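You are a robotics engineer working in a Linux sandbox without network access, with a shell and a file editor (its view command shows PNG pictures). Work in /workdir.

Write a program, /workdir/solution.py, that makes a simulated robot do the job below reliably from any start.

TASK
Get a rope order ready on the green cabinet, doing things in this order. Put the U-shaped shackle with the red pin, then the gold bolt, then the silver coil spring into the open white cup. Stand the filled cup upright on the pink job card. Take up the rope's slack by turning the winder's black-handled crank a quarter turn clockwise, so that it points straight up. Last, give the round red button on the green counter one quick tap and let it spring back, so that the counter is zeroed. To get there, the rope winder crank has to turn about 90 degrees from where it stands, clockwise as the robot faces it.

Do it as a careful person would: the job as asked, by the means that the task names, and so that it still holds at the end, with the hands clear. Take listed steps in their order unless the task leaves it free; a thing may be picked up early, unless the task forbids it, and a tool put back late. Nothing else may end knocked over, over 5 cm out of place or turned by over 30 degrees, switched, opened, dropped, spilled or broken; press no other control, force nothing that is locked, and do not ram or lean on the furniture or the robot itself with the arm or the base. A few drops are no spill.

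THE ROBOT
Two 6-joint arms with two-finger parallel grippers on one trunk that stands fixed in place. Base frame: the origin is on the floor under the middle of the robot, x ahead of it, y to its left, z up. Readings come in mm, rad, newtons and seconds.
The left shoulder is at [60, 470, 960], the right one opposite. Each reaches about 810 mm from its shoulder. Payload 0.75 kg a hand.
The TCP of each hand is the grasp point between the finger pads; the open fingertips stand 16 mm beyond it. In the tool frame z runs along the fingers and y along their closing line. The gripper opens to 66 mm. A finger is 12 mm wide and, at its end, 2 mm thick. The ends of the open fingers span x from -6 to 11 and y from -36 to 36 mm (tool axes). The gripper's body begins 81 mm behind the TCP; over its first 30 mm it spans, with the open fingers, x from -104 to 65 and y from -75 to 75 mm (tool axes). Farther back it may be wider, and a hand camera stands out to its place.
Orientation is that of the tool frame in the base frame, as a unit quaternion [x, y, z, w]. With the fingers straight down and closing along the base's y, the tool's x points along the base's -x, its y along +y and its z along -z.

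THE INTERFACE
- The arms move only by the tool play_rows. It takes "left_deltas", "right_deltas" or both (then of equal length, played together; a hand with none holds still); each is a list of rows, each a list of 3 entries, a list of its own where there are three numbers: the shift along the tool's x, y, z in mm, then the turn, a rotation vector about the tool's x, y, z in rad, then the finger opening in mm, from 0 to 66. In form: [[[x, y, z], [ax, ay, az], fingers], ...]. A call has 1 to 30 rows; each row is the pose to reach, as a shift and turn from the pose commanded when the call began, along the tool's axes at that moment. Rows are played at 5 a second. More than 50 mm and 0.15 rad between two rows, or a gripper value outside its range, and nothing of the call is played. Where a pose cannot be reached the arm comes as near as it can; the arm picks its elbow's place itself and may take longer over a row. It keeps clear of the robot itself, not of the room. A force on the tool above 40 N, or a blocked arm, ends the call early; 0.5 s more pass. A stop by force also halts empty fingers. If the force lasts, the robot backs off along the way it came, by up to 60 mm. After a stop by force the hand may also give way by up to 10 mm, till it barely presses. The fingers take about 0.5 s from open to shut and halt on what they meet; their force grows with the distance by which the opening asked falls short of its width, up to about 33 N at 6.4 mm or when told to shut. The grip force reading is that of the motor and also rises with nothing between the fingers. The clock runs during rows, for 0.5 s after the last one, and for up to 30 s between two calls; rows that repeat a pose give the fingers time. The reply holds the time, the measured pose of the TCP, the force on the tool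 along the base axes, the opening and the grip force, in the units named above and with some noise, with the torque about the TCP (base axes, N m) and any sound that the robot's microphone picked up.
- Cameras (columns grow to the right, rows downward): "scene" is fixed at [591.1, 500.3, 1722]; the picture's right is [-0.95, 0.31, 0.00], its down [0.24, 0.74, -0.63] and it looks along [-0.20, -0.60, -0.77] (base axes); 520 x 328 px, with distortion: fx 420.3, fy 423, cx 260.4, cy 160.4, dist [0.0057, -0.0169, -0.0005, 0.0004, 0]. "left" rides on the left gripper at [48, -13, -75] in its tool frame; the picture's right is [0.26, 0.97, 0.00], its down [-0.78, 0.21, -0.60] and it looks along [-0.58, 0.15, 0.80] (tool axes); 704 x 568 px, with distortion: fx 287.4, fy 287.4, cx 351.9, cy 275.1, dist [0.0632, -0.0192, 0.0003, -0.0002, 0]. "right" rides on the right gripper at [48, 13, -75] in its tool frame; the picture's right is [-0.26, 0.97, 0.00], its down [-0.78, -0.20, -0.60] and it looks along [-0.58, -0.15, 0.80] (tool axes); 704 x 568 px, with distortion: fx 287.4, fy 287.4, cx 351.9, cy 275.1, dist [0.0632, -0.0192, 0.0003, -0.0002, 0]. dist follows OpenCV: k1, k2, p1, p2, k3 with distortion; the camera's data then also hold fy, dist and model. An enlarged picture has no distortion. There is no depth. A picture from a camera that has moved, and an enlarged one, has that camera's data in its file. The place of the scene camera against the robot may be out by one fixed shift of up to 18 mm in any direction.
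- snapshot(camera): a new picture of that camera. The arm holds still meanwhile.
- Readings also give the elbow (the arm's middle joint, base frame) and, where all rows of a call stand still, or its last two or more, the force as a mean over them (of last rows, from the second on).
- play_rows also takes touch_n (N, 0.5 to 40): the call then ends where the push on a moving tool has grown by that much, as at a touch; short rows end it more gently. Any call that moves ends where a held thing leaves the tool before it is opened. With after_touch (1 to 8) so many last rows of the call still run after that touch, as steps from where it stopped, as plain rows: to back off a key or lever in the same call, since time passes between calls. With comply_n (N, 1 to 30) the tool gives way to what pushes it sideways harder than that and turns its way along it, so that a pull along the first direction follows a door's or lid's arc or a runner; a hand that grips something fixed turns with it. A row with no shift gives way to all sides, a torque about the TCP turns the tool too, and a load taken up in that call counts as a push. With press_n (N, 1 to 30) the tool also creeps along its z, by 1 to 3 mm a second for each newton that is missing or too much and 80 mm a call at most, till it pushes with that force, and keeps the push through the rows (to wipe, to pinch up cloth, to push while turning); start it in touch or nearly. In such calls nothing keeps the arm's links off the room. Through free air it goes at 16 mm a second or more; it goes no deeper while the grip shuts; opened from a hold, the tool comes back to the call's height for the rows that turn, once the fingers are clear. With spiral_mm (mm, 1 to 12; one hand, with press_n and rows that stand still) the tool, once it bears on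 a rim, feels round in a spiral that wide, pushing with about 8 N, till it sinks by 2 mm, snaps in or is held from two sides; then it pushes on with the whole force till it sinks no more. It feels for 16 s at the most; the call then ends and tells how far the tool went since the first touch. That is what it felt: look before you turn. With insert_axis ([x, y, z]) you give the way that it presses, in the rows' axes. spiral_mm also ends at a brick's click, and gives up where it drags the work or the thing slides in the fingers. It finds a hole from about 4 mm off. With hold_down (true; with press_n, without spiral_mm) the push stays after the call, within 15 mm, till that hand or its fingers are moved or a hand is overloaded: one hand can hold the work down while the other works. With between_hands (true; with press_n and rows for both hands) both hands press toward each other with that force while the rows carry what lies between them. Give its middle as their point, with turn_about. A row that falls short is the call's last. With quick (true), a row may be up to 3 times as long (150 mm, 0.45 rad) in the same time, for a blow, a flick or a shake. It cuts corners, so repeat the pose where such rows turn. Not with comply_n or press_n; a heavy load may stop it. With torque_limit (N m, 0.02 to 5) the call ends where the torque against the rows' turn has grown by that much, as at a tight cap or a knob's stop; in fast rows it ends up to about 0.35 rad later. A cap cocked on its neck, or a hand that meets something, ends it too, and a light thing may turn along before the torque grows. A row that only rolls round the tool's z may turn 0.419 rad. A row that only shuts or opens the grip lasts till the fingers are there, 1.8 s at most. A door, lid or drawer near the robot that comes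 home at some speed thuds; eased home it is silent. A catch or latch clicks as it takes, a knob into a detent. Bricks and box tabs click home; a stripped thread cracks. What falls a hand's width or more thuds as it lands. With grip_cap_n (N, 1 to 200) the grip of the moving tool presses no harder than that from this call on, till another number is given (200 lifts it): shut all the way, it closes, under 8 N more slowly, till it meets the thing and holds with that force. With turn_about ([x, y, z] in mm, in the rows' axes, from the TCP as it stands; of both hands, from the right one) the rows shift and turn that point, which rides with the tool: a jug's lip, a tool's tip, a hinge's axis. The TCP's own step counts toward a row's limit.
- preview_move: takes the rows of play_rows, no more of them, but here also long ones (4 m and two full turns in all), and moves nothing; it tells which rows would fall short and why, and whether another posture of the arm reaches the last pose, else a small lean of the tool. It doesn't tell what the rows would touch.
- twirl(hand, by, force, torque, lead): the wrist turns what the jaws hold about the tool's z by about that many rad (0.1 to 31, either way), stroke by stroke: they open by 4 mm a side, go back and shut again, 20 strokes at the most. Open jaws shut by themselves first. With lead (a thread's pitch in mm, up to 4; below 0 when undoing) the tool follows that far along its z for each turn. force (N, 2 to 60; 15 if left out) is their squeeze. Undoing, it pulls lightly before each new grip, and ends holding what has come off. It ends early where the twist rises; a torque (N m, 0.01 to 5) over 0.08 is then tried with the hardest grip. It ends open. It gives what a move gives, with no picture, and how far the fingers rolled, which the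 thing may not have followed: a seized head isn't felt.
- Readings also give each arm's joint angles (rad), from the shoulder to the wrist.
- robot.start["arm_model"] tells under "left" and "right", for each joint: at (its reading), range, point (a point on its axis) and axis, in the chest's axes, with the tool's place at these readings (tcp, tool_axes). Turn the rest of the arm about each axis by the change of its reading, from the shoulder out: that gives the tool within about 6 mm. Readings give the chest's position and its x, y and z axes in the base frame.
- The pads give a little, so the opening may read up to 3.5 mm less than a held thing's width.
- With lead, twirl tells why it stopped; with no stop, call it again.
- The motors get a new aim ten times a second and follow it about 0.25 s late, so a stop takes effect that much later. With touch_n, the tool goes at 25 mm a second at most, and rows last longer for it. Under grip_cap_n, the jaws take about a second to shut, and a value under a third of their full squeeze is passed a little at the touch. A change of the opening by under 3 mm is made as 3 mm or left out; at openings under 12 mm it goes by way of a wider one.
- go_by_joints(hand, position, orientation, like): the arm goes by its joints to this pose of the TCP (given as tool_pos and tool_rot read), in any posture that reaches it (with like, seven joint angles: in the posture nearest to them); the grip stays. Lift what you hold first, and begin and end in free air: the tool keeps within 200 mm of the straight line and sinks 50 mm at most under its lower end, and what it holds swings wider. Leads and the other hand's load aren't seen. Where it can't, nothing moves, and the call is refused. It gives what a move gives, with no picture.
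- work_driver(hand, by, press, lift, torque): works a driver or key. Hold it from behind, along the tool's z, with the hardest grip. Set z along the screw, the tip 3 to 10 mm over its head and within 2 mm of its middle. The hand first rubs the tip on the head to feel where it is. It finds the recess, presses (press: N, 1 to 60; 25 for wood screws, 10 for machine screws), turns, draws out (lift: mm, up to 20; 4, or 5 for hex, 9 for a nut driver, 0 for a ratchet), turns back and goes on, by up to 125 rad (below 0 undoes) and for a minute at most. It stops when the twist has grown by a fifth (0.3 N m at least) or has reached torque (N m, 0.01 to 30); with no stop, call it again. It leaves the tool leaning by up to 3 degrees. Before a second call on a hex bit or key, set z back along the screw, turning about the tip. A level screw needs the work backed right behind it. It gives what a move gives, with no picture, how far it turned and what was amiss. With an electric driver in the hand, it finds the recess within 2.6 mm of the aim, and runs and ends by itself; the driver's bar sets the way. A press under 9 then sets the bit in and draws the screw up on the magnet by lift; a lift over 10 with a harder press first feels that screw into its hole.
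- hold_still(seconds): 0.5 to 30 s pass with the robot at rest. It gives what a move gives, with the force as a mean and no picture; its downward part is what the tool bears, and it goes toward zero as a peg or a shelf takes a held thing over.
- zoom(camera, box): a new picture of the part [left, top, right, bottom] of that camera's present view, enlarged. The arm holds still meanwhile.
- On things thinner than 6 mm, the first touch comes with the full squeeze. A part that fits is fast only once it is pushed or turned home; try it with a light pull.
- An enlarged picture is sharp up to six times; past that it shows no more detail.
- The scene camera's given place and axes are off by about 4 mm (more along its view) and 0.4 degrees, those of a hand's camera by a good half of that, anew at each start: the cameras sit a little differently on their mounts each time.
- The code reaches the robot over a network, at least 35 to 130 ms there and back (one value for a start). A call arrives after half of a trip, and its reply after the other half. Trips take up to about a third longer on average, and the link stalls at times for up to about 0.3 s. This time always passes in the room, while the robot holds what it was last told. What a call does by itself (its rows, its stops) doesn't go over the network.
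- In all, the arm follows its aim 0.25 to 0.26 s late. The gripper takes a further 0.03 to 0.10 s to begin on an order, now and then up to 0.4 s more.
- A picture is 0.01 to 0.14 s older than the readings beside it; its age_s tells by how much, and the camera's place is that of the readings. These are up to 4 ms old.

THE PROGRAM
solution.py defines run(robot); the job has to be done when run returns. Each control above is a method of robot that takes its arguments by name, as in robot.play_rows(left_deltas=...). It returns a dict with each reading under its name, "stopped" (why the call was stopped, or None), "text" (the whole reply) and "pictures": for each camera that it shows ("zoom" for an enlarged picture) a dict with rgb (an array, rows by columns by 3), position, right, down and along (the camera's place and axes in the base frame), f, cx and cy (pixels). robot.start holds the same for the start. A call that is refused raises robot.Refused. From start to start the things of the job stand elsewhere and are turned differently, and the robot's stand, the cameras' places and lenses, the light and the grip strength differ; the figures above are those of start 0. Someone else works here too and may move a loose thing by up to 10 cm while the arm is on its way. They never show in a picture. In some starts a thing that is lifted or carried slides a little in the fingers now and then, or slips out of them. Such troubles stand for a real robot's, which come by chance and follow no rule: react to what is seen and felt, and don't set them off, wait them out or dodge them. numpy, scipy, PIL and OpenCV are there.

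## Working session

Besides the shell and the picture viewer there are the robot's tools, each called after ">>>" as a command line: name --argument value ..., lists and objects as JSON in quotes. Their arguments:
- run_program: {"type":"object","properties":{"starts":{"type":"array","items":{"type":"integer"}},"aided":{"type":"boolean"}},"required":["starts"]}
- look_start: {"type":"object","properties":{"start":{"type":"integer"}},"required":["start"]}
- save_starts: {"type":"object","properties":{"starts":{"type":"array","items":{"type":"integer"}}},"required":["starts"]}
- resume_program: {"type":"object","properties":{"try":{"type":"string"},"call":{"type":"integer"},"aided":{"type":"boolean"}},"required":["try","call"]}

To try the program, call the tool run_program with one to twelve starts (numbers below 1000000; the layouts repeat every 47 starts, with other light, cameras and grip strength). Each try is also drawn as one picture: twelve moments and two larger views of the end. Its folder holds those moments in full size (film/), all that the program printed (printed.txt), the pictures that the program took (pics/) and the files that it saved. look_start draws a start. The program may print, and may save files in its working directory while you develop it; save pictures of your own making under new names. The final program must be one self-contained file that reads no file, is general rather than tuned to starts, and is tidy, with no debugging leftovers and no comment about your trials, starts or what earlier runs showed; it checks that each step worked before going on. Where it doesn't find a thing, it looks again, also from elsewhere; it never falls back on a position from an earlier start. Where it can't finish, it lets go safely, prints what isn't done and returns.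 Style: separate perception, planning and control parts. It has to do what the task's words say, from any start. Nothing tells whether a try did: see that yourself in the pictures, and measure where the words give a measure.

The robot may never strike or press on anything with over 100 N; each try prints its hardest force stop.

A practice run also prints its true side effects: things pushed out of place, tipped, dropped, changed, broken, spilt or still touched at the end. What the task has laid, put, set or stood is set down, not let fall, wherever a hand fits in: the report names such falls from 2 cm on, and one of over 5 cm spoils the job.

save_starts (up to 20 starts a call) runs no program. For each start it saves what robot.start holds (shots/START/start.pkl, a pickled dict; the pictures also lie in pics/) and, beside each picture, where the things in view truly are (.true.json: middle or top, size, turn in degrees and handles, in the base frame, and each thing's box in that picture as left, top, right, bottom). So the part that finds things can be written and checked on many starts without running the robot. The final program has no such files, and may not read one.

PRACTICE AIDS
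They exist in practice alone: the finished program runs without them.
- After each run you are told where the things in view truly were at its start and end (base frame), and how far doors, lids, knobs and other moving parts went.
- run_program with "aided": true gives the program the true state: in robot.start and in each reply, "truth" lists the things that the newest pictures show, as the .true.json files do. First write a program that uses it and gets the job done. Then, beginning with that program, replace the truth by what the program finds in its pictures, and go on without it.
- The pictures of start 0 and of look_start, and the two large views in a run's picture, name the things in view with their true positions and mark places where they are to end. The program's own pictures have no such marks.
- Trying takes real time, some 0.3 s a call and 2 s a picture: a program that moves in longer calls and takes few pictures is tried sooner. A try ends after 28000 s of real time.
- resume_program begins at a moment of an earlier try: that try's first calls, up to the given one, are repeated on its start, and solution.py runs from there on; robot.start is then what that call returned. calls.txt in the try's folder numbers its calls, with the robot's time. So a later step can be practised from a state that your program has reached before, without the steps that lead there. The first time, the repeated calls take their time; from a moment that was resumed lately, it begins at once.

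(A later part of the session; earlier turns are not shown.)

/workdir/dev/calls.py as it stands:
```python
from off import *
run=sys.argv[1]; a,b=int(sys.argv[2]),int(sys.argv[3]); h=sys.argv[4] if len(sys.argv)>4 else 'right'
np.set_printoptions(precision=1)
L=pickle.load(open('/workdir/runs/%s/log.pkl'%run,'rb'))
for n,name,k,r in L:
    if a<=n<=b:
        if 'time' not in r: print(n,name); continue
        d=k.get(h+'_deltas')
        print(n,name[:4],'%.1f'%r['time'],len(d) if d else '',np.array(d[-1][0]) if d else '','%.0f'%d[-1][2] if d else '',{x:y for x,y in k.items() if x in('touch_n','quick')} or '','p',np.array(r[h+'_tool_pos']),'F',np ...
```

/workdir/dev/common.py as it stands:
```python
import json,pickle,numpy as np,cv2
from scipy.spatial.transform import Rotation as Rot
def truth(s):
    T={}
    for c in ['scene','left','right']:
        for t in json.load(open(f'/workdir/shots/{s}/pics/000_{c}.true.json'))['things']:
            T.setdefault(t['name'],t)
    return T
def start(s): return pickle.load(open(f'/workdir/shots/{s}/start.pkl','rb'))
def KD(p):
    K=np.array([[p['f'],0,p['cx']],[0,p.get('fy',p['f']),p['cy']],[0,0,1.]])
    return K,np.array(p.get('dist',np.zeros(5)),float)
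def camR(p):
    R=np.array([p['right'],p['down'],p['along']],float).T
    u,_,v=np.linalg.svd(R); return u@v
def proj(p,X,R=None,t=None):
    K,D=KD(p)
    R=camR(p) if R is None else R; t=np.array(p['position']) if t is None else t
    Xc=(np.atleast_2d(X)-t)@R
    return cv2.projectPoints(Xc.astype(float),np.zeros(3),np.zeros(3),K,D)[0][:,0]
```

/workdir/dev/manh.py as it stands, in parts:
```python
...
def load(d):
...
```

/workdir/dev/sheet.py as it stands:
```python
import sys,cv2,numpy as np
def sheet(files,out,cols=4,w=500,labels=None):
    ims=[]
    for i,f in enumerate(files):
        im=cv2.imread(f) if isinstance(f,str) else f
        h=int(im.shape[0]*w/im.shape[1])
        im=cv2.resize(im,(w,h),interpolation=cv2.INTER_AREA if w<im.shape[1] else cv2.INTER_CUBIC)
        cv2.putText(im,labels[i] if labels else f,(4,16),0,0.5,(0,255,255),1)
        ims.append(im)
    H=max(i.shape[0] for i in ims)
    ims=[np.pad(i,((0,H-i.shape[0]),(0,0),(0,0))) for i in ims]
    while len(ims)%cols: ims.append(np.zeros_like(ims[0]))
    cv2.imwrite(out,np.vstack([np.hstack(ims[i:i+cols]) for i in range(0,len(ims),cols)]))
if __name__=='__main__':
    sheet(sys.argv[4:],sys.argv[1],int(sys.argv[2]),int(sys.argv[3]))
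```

View /workdir/runs/010_start0/film.png

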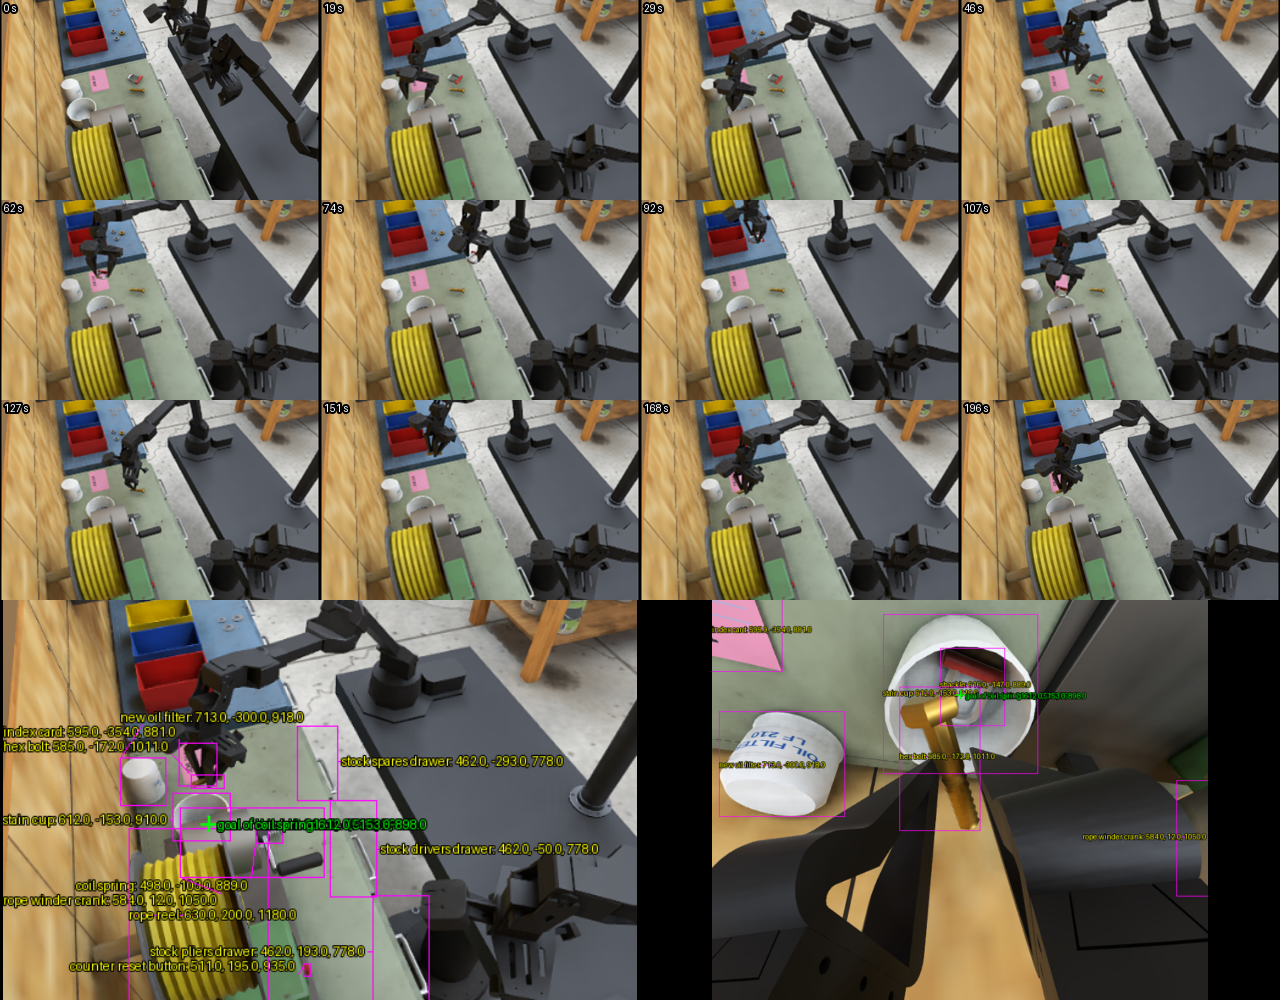

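```bash
cd /workdir/dev; cat > pics.py <<'E'
from off import *
run=sys.argv[1]; d='/workdir/runs/%s/pics/'%run
F=sorted((f for f in glob.glob(d+'*.png') if not os.path.basename(f).startswith('000')),key=lambda f:int(os.path.basename(f).split('_')[0]))
L=pickle.load(open(d+'../log.pkl','rb')); N=[e[0] for e in L if e[1] in('snapshot','zoom')]
a,b=int(sys.argv[2]),int(sys.argv[3]); cols=int(sys.argv[4]) if len(sys.argv)>4 else 4
sel=[(n,f) for n,f in zip(N,F[-len(N):]) if a<=n<=b]
sheet([cv2.imread(f) for n,f in sel],'../view/a.png',cols,1880//cols if cols>2 else 704,['call %d'%n for n,f in sel])
E
python3 pics.py 010_start0 26 100; python3 calls.py 010_start0 30 56 | cut -c1-150
```

```text
30 play 33.5 1 [-1.1  2.3 -1.3] 0  p [ 532.5 -194.5  960.4] F [20.7  9.3  1.5] w 0.0 q3 1.48 
31 play 34.3 1 [ 2.2  3.  -0.8] 0  p [ 529.7 -194.5  959.6] F [19.3  8.5 -0.5] w 0.0 q3 1.48 
32 play 35.1 1 [-2.1 -1.8 -0. ] 0  p [ 529.3 -194.6  960. ] F [10.4  4.6 -2.9] w 0.0 q3 1.48 
33 play 35.9 1 [0. 0. 0.] 0  p [ 529.3 -194.7  960.2] F [ 9.   5.  -3.4] w 0.0 q3 1.48 
34 snapshot
35 play 38.3 8 [23.4  3.7 38.6] 0  p [ 531.5 -194.5  936. ] F [3.7 1.8 6.8] w 0.0 q3 1.52 
36 play 40.4 2 [0. 0. 0.] 28  p [ 531.5 -194.4  935.9] F [-4.3 -2.  -2.6] w 28.0 q3 1.52 
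37 play 41.8 4 [ -5.7  -1.7 -76.5] 28  p [ 511.2 -217.3  984.2] F [16.4  8.6  0.1] w 28.0 q3 1.56 
38 play 42.8 1 [0. 0. 0.] 66  p [ 510.1 -217.9  983.9] F [ 9.1  4.3 -3.4] w 66.1 q3 1.56 
39 play 44.7 6 [-18.7 -37.5 -39.4] 66  p [ 534.9 -242.5 1045.8] F [-20.7 -10.9  -9.5] w 66.1 q3 1.09 
40 play 45.5 1 [0. 0. 0.] 66  p [ 535.  -242.8 1046.1] F [-20.  -10.3  -9.1] w 66.1 q3 1.08 
41 snapshot
42 play 48.8 11 [132.5 -32.   44.4] 66  p [ 443.1 -313.4  955.9] F [17.3  7.8  0.9] w 66.1 q3 1.63 
43 play 49.6 1 [0. 0. 0.] 66  p [ 442.9 -314.3  956.2] F [18.1  7.8  2.1] w 66.1 q3 1.63 
44 snapshot
45 play 51.0 2 [ 0.1 -2.2 23.5] 60  p [ 442.  -315.   948.1] F [2.3 1.8 7.1] w 59.8 q3 1.65 
46 play 52.0 2 [ 0.5 -0.  23.1] 60  p [ 442.4 -315.   925.1] F [2.5 1.8 5.6] w 59.8 q3 1.69 
47 play 53.3 3 [ 0.4  0.1 28.5] 60  p [ 443.  -314.6  897.1] F [3.2 1.6 6.9] w 59.8 q3 1.74 
48 play 54.7 3 [0. 0. 0.] 0  p [ 442.7 -314.8  896.3] F [-1.8 -0.7  5.9] w 47.2 q3 1.74 
49 play 56.1 4 [ -2.5   3.6 -64.9] 0  p [ 442.2 -315.4  938.9] F [ -1.2  -0.9 -10.3] w 47.2 q3 1.66 
50 play 59.2 12 [  42.6  127.3 -131.8] 0  p [ 506.9 -200.9 1088.4] F [-18.2 -11.3 -12. ] w 47.2 q3 1.13 
51 play 60.0 1 [0. 0. 0.] 0  p [ 507.2 -200.6 1088.7] F [-11.8  -8.   -7. ] w 47.2 q3 1.13 
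52 snapshot
53 play 62.0 5 [-29.8 -49.4  53.6] 0  p [ 573.9 -219.2 1049.9] F [-27.4 -10.6 -13.2] w 47.2 q3 0.83 
54 play 62.8 1 [0. 0. 0.] 0  p [ 574.  -219.  1049.9] F [-27.3  -9.9 -12.1] w 47.2 q3 0.82 
55 snapshot
56 play 65.3 7 [ 111.9   99.6 -170.7] 0  p [ 405.  -307.6 1157.3] F [13.4  5.3  7. ] w 47.2 q3 1.20 
```

View /workdir/view/a.png

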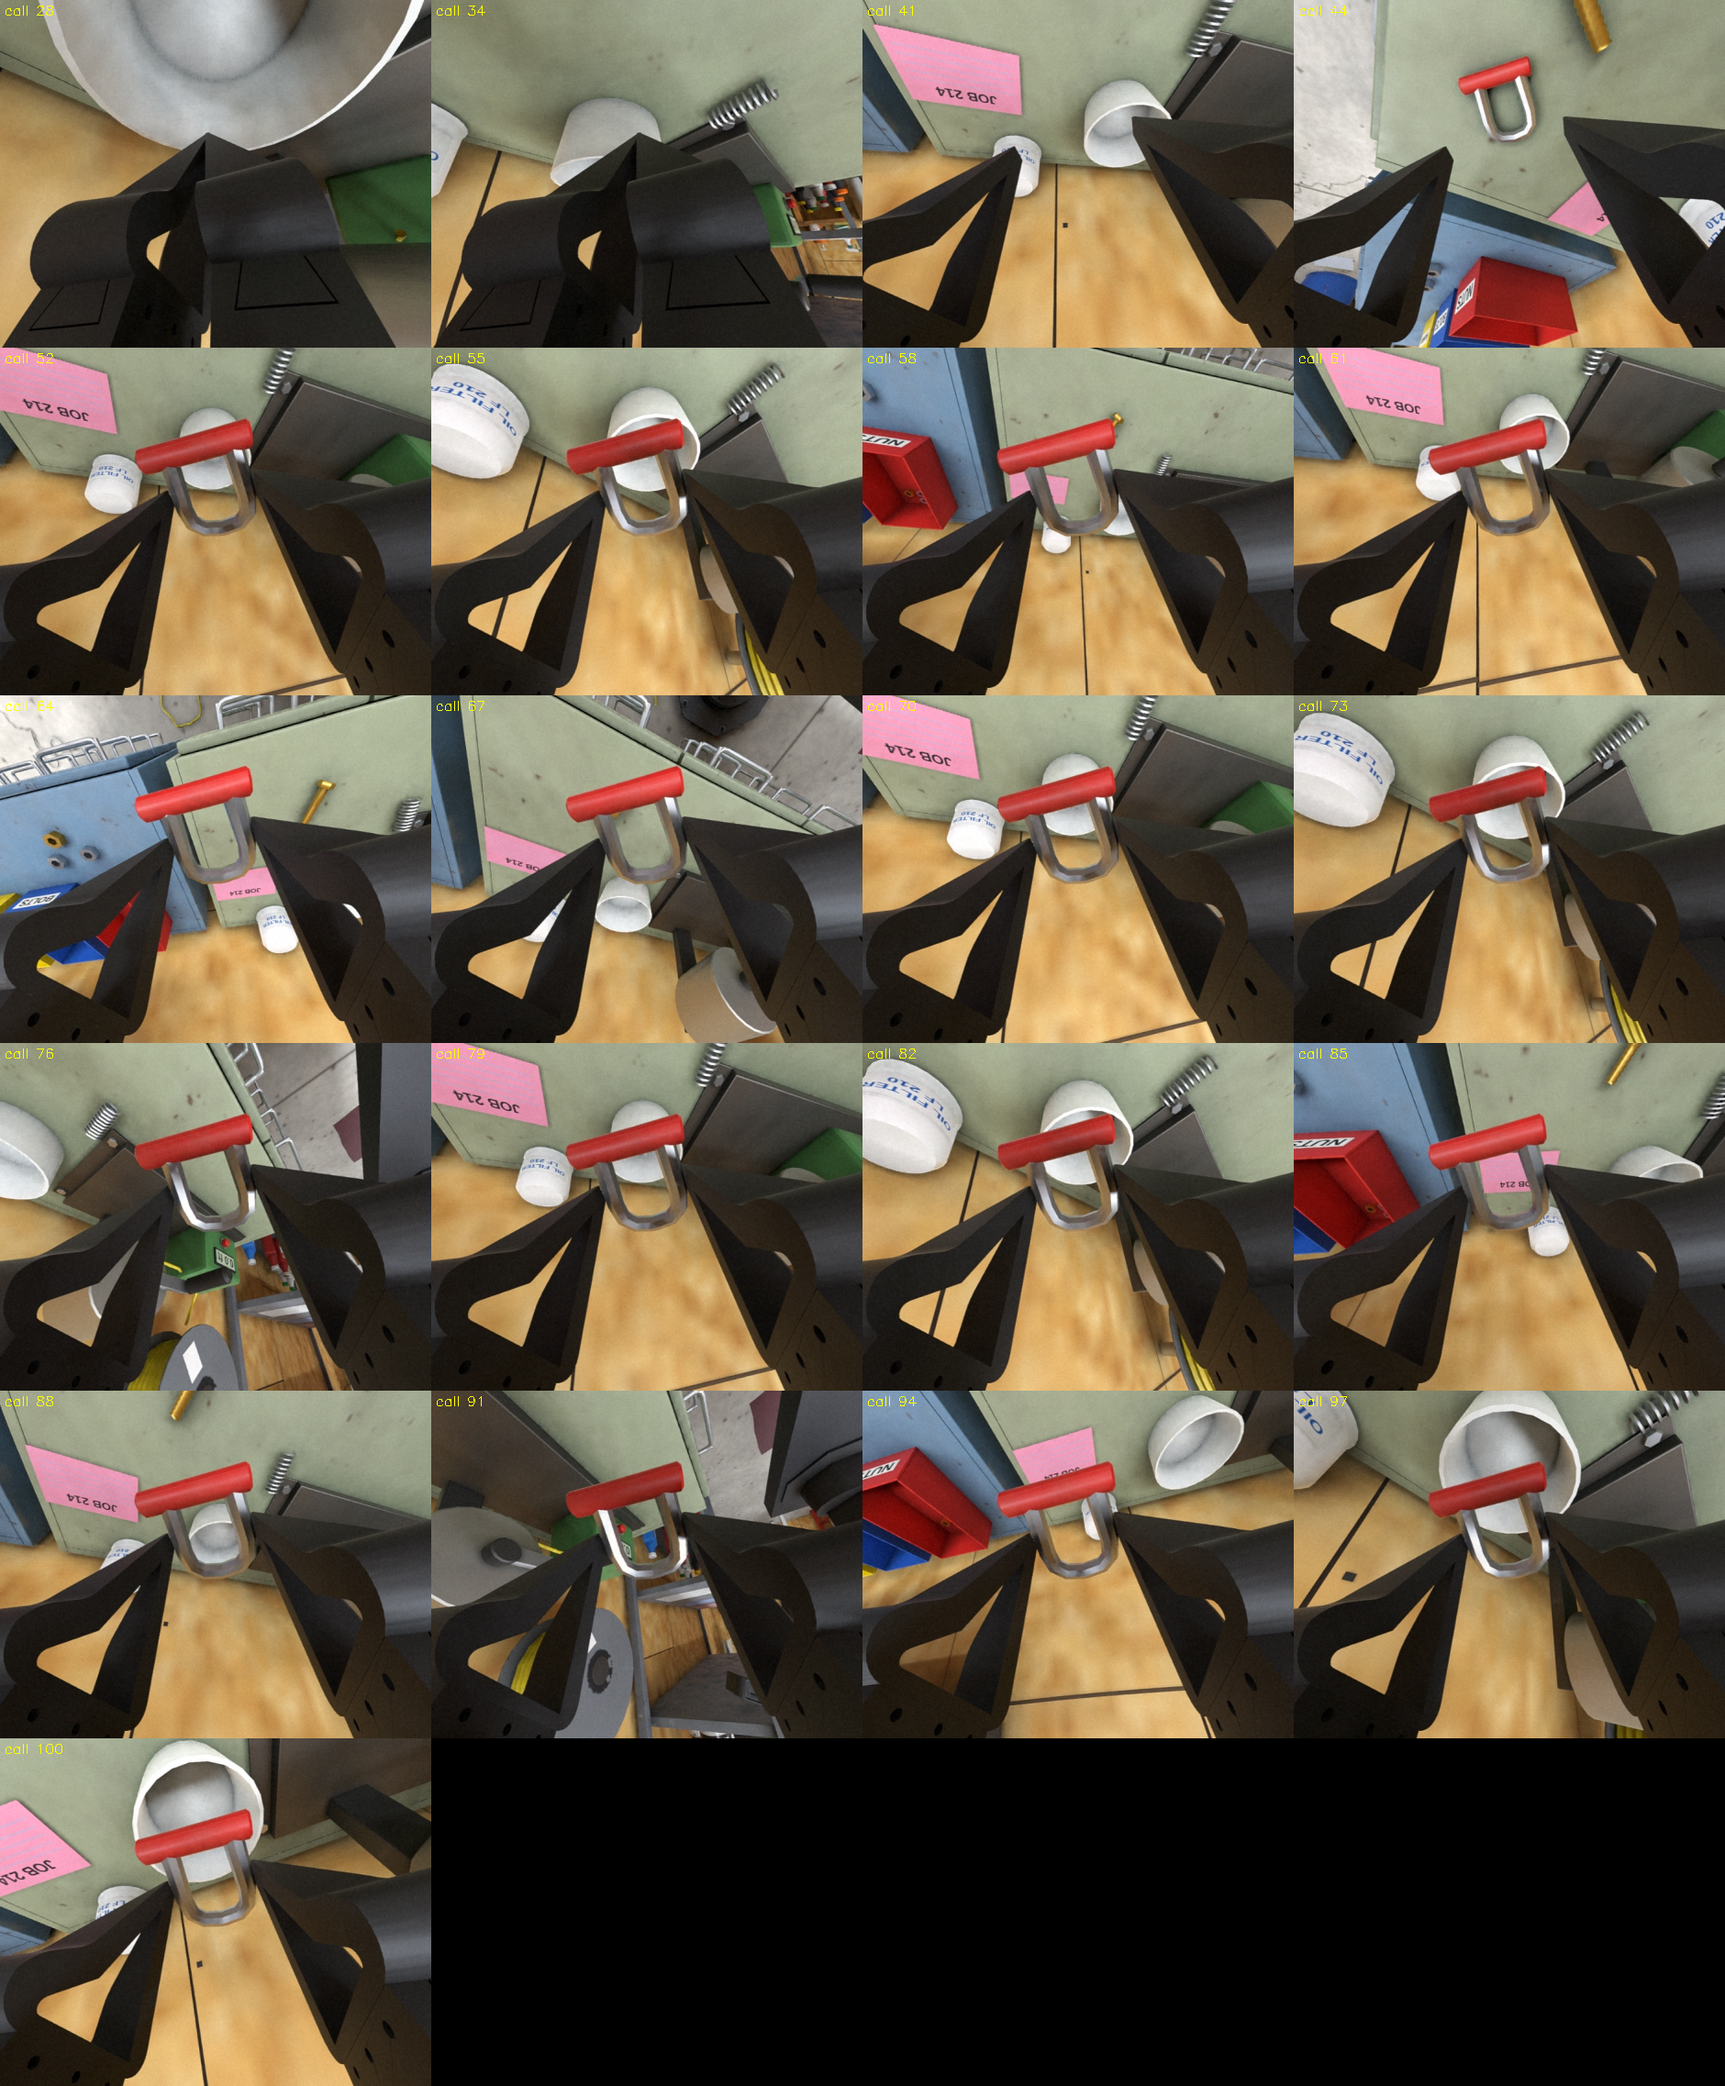

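```bash
cd /workdir/dev; python3 calls.py 010_start0 16 30 | cut -c1-150; python3 pics.py 010_start0 14 28 2; python3 - <<'E'
from off import *
L=pickle.load(open('/workdir/runs/010_start0/log.pkl','rb'))
from scipy.spatial.transform import Rotation as R
for n,name,k,r in L:
    if n in(20,23,24,25,26,27) and 'time' in r: print(n,R.from_quat(r['right_tool_rot']).as_matrix().T.ravel(),r['right_grip_force'])
E
```

```text
16 play 18.6 6 [-10.4  34.4  47.2] 66  p [ 617.9 -163.7  983.2] F [-28.5 -12.3  -7.9] w 66.1 q3 0.78 
17 play 19.4 1 [0. 0. 0.] 66  p [ 618.4 -163.3  982.7] F [-29.5 -13.   -7.7] w 66.1 q3 0.77 
18 snapshot
19 play 21.1 1 [-3.6  3.9  8.9] 28  p [ 620.  -158.2  976.3] F [-29.  -14.4  -6.7] w 28.0 q3 0.75 
20 play 22.2 2 [-2.2 -2.7 21.1] 28  p [ 629.5 -149.9  958.9] F [-29.1 -14.5  -4.5] w 28.0 q3 0.69 
21 play 23.2 2 [ -7.6  -0.  -18.1] 28  p [ 629.2 -149.5  957. ] F [31.4 14.1  3.9] w 28.0 q3 0.70 
22 play 24.1 1 [ 1.4  2.8 -0. ] 28  p [ 627.1 -150.   954.1] F [13.6  6.7 -3.8] w 28.0 q3 0.70 
23 play 24.9 1 [-4.2 -0.8 -3.4] 28  p [ 626.5 -149.1  954.4] F [12.   4.5 -3.6] w 28.0 q3 0.70 
24 play 26.8 6 [12.4 -0.2 48.3] 28  p [ 636.4 -138.4  935.5] F [-31.2 -16.4  -4. ] w 28.0 q3 0.62 
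25 play 28.2 3 [0. 0. 0.] 0  p [ 636.6 -137.7  934.6] F [-31.3 -15.5  -4.5] w 0.0 q3 0.62 
26 play 29.4 3 [-11.   -0.1 -21.6] 0  p [ 635.8 -137.9  957.1] F [-19.7  -9.8  -3. ] w 0.0 q3 0.49 
27 play 30.2 1 [0. 0. 0.] 0  p [ 635.8 -137.9  957.2] F [-17.8  -8.5  -2.3] w 0.0 q3 0.49 
28 snapshot
29 play 32.6 8 [ 82.9  54.3 -66.5] 0  p [ 533.6 -194.5  959.2] F [20.6  9.1  1.2] w 0.0 q3 1.46 
30 play 33.5 1 [-1.1  2.3 -1.3] 0  p [ 532.5 -194.5  960.4] F [20.7  9.3  1.5] w 0.0 q3 1.48 
20 [-0.44 -0.75 -0.49 -0.84  0.54 -0.07  0.32  0.38 -0.87] 0.0
23 [-0.45 -0.75 -0.49 -0.84  0.54 -0.06  0.31  0.38 -0.87] 0.0
24 [-0.44 -0.75 -0.5  -0.84  0.54 -0.06  0.31  0.39 -0.87] 0.1
25 [-0.44 -0.75 -0.49 -0.84  0.54 -0.07  0.31  0.39 -0.87] 25.9
26 [-0.44 -0.75 -0.49 -0.84  0.54 -0.06  0.31  0.38 -0.87] 26.4
27 [-0.44 -0.75 -0.49 -0.84  0.54 -0.06  0.31  0.38 -0.87] 26.2
```

View /workdir/view/a.png

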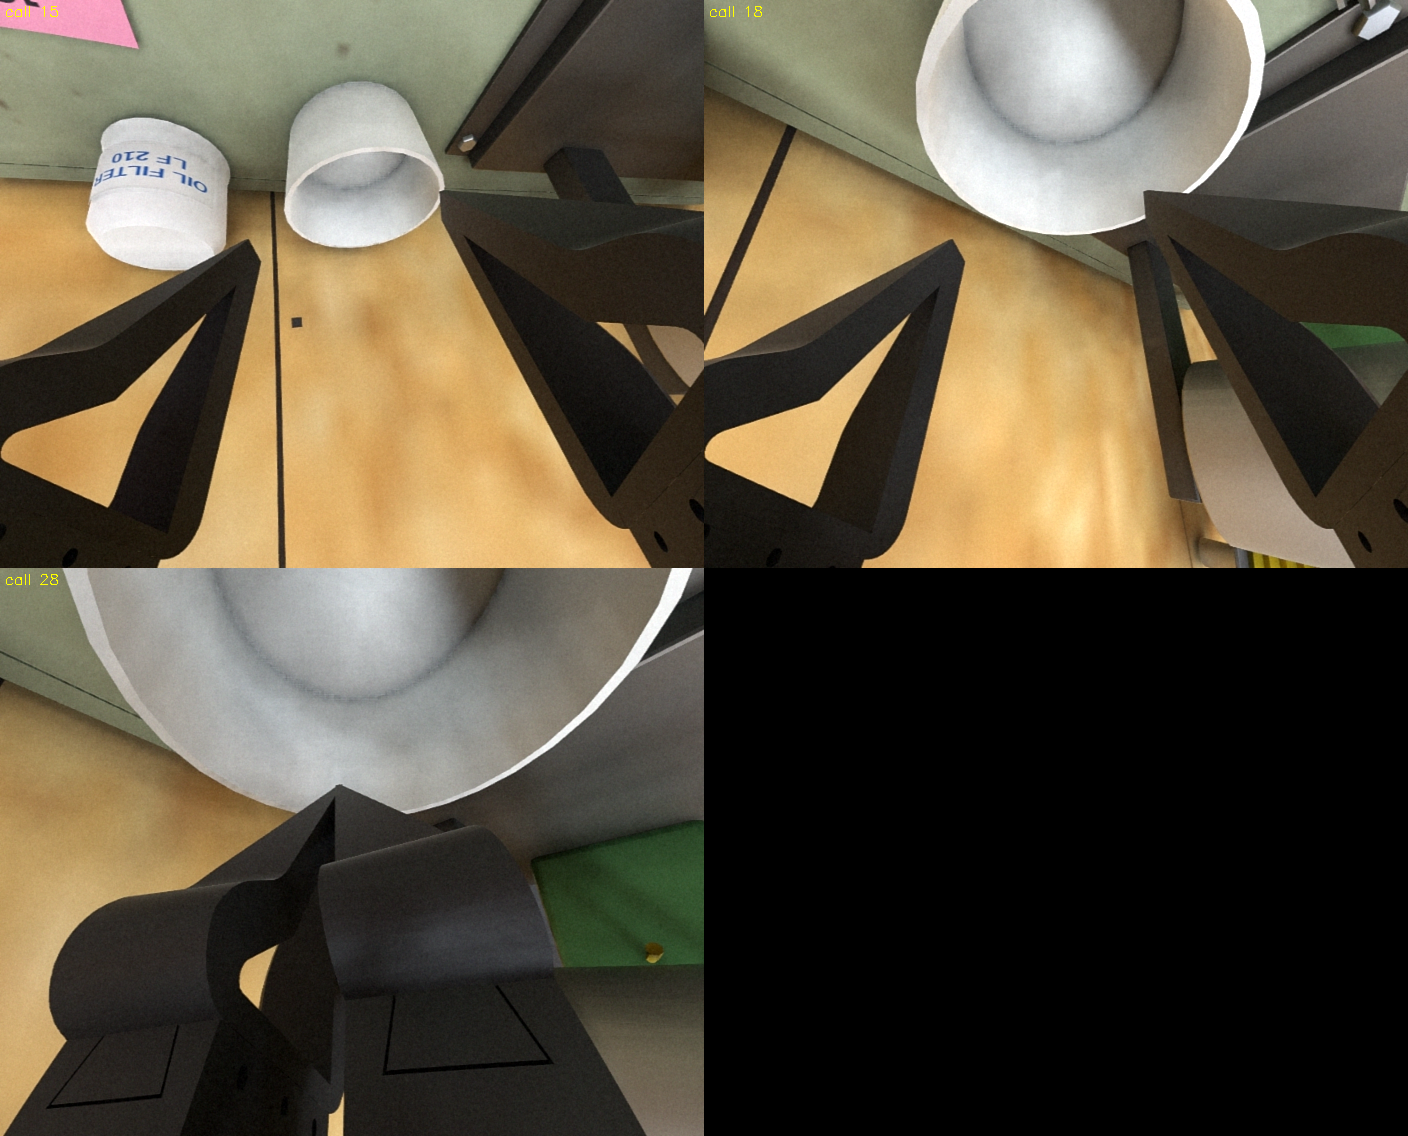

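```bash
cd /workdir && wc -l src/*.py && cat src/00_head.py src/10_model.py
```

```text
  124 src/00_head.py
   88 src/10_model.py
  330 src/20_calib.py
  198 src/25_things.py
  136 src/30_plan.py
  144 src/35_moves.py
  128 src/40_control.py
  212 src/50_task.py
 1360 total
"""Get a rope order ready: fill the cup, stand it on the job card, turn the crank, zero the counter.

Lengths are in mm, angles in rad. Everything is worked out in the station frame: the base frame's
axes, with the origin on the floor under the crank's pivot. Where that lies is found in the pictures.
"""
import itertools
from dataclasses import dataclass

import cv2
import numpy as np
from scipy import ndimage, optimize
from scipy.spatial.transform import Rotation

# ======================================================================================
# Geometry
# ======================================================================================
X, Y, Z = np.eye(3)


def about(axis, angle):
    """Rotation matrices about coordinate axis 0, 1 or 2, for one angle or an array of them."""
    angle = np.asarray(angle, float)
    i, j = (axis + 1) % 3, (axis + 2) % 3
    rot = np.zeros(angle.shape + (3, 3))
    rot[..., axis, axis] = 1
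    rot[..., i, i] = rot[..., j, j] = np.cos(angle)
    rot[..., j, i] = np.sin(angle)
    rot[..., i, j] = -np.sin(angle)
    return rot


def from_rotvec(vector):
    return Rotation.from_rotvec(vector).as_matrix()


def to_rotvec(rot):
    return Rotation.from_matrix(rot).as_rotvec()


def norm(vector):
    return np.linalg.norm(vector, axis=-1)


def unit(vector):
    return vector / np.maximum(norm(vector), 1e-9)[..., None]


def heading(angle):
    """Level unit vectors at these angles from x."""
    return np.stack([np.cos(angle), np.sin(angle), np.zeros_like(angle)], -1)


def at_height(point, z):
    return np.array([point[0], point[1], z], float)


def grid(*axes):
    """All combinations of the given values, one a row."""
    return np.stack(np.meshgrid(*axes, indexing='ij'), -1).reshape(-1, len(axes)).astype(float)


@dataclass
class Pose:
    """Place and axes of the tool, or arrays of them."""
    pos: np.ndarray
    rot: np.ndarray

    def back(self, distance):
        """This pose drawn back along the fingers."""
        return Pose(self.pos - distance * self.rot[..., 2], self.rot)

    def shifted(self, shift):
        return Pose(self.pos + shift, self.rot)

    def turned(self, rot, centre):
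        return Pose(centre + (self.pos - centre) @ rot.T, rot @ self.rot)

    def local(self, balls):
        """Balls (x, y, z, radius) in the tool frame of this pose."""
        return np.c_[(balls[:, :3] - self.pos) @ self.rot, balls[:, 3]]

    def near(self, other, shift, turn):
        return norm(self.pos - other.pos) < shift and norm(to_rotvec(self.rot @ other.rot.T)) < turn

    def __getitem__(self, index):
        return Pose(self.pos[index], self.rot[index])


class Box:
    """A box along the station's axes."""

    def __init__(self, x, y, z):
        self.low, self.high = np.array([x, y, z], float).T

    def distance(self, points):
        out = np.maximum(self.low - points, points - self.high)
        return norm(np.maximum(out, 0)) + np.minimum(out.max(-1), 0)

    def outline(self):
        return grid(*zip(self.low, self.high))


class Rod:
    """A cylinder between two points."""

    def __init__(self, start, end, radius):
        start, end = np.array(start, float), np.array(end, float)
        self.middle, self.axis = (start + end) / 2, unit(end - start)
        self.half, self.radius = norm(end - start) / 2, radius

    def distance(self, points):
        offset = points - self.middle
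        along = offset @ self.axis
        across = np.sqrt(np.maximum((offset ** 2).sum(-1) - along ** 2, 0)) - self.radius
        along = np.abs(along) - self.half
        return np.hypot(np.maximum(across, 0), np.maximum(along, 0)) + np.minimum(np.maximum(across, along), 0)

    def outline(self):
        u = unit(np.cross(self.axis, Z if abs(self.axis[2]) < 0.9 else X))
        angle = np.linspace(0, 2 * np.pi, 20, endpoint=False)[:, None]
        ring = self.middle + self.radius * (np.cos(angle) * u + np.sin(angle) * np.cross(self.axis, u))
        return np.vstack([ring - self.half * self.axis, ring + self.half * self.axis])


# ======================================================================================
# Shapes of the station and of the robot
# ======================================================================================
TOP = 880.0
CABINET = Box((-170, 220), (-440, 320), (0, TOP))
PLATE = Box((-20, 160), (-80, 250), (TOP, 900))
FLANGES = Box((-20, 160), (-100, 270), (TOP, 884))
COUNTER = Box((0, 100), (120, 250), (900, 1010))
BUTTON = np.array([-15.0, 185.0, 935.0])
PIVOT = np.array([0.0, 0.0, 1050.0])
CRANK_RADIUS = 70.0
WINDER = [
    COUNTER,
    Box((135, 160), (-25, 25), (900, 1080)),            # post
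    Rod((12, 0, 1050), (128, 0, 1050), 50),             # drum
    Rod((-8, 0, 1050), (12, 0, 1050), 15),              # hub
    Rod((58, 190, 1180), (162, 190, 1180), 102),        # reel
    Rod((60, 0, 1003), (60, 130, 1003), 8),             # rope
]
SURROUNDINGS = [
    Box((230, 600), (-2000, 2000), (0, 2500)),          # wall
    Box((-220, 230), (-1500, -480), (0, 905)),          # cabinet on the right
    Box((-120, 230), (-1500, -555), (0, 965)),          # bins on it
    Box((55, 230), (-1500, -510), (1185, 1700)),        # organiser on the wall
    Box((-195, -145), (515, 565), (0, 2000)),           # shelf on the left: post, lower and upper boards
    Box((-195, 230), (530, 1500), (0, 1005)),
    Box((-195, 230), (530, 1500), (1365, 2000)),
]

# Cross-sections of a finger along the tool's z: z, x from, x to, inner and outer y beyond the opening.
FINGER = np.array([[16, -2, 10, 0, 2], [-20, -15, 17, 3, 17], [-40, -21, 20, 5, 24],
                   [-48, -23, 28, 6, 25], [-58, -24, 28, 6, 25], [-78, -20, 20, 6, 25]], float)
TIP = np.array([4.0, 0.0, 16.0])
TIP_CORNER = np.array([8.6, 0.5, 16.0])
WIDE_OPEN = 66.0


def finger_corners(section, side, opening):
    z, *xs, inner, outer = section
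    return grid(xs, side * (opening / 2 + np.array([inner, outer])), [z])


class Kinematics:
    """One arm in closed form: yaw, shoulder, elbow and a spherical wrist, upright at zero."""
    JOINTS = [0, 1, 3, 4, 5, 6]

    def __init__(self, model, chest):
        points = np.array(model['point'], float) + chest
        self.shoulder, elbow, wrist = points[[1, 3, 5]]
        self.upper, self.fore = norm(elbow - self.shoulder), norm(wrist - elbow)
        self.hand = norm(np.array(model['tcp']) + chest - wrist)
        side = np.sign(model['axis'][0][2])
        self.signs = np.array([side, 1, 1, side, 1, side])
        self.low, self.high = np.array(model['range'], float)[self.JOINTS].T
        angles = self.angles(model['at'])
        reach = elbow - self.shoulder
        self.bend = np.arctan2(reach @ heading(angles[0]), reach[2]) - angles[1]

    def angles(self, reading):
        return np.array(reading, float)[self.JOINTS] * self.signs

    def links(self, q):
        """Elbow, wrist, TCP and the tool's axes for joint angles (..., 6)."""
        yaw = about(2, q[..., 0])
        elbow = self.shoulder + self.upper * (yaw @ about(1, q[..., 1] + self.bend))[..., 2]
        forearm = yaw @ about(1, q[..., 1] + q[..., 2])
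        wrist = elbow + self.fore * forearm[..., 2]
        rot = forearm @ about(2, q[..., 3]) @ about(1, q[..., 4]) @ about(2, q[..., 5])
        return elbow, wrist, wrist + self.hand * rot[..., 2], rot

    def forward(self, q):
        return self.links(q)[2:]

    def inverse(self, pos, rot):
        """Joint angles with the elbow up and the wrist bent down; out of reach, the arm is straight."""
        wrist = pos - self.hand * rot[..., 2] - self.shoulder
        out, span = np.hypot(wrist[..., 0], wrist[..., 1]), norm(wrist)
        cosine = (span ** 2 - self.upper ** 2 - self.fore ** 2) / (2 * self.upper * self.fore)
        fold = np.arccos(np.clip(cosine, -1, 1))
        lean = np.arctan2(out, wrist[..., 2]) - np.arctan2(self.fore * np.sin(fold),
                                                          self.upper + self.fore * np.cos(fold))
        yaw = np.arctan2(wrist[..., 1], wrist[..., 0])
        rest = np.swapaxes(about(2, yaw) @ about(1, lean + fold), -1, -2) @ rot
        return np.stack(np.broadcast_arrays(
            yaw, lean - self.bend, fold + self.bend, np.arctan2(rest[..., 1, 2], rest[..., 0, 2]),
            np.arccos(np.clip(rest[..., 2, 2], -1, 1)), np.arctan2(rest[..., 2, 1], -rest[..., 2, 0])), -1)
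```

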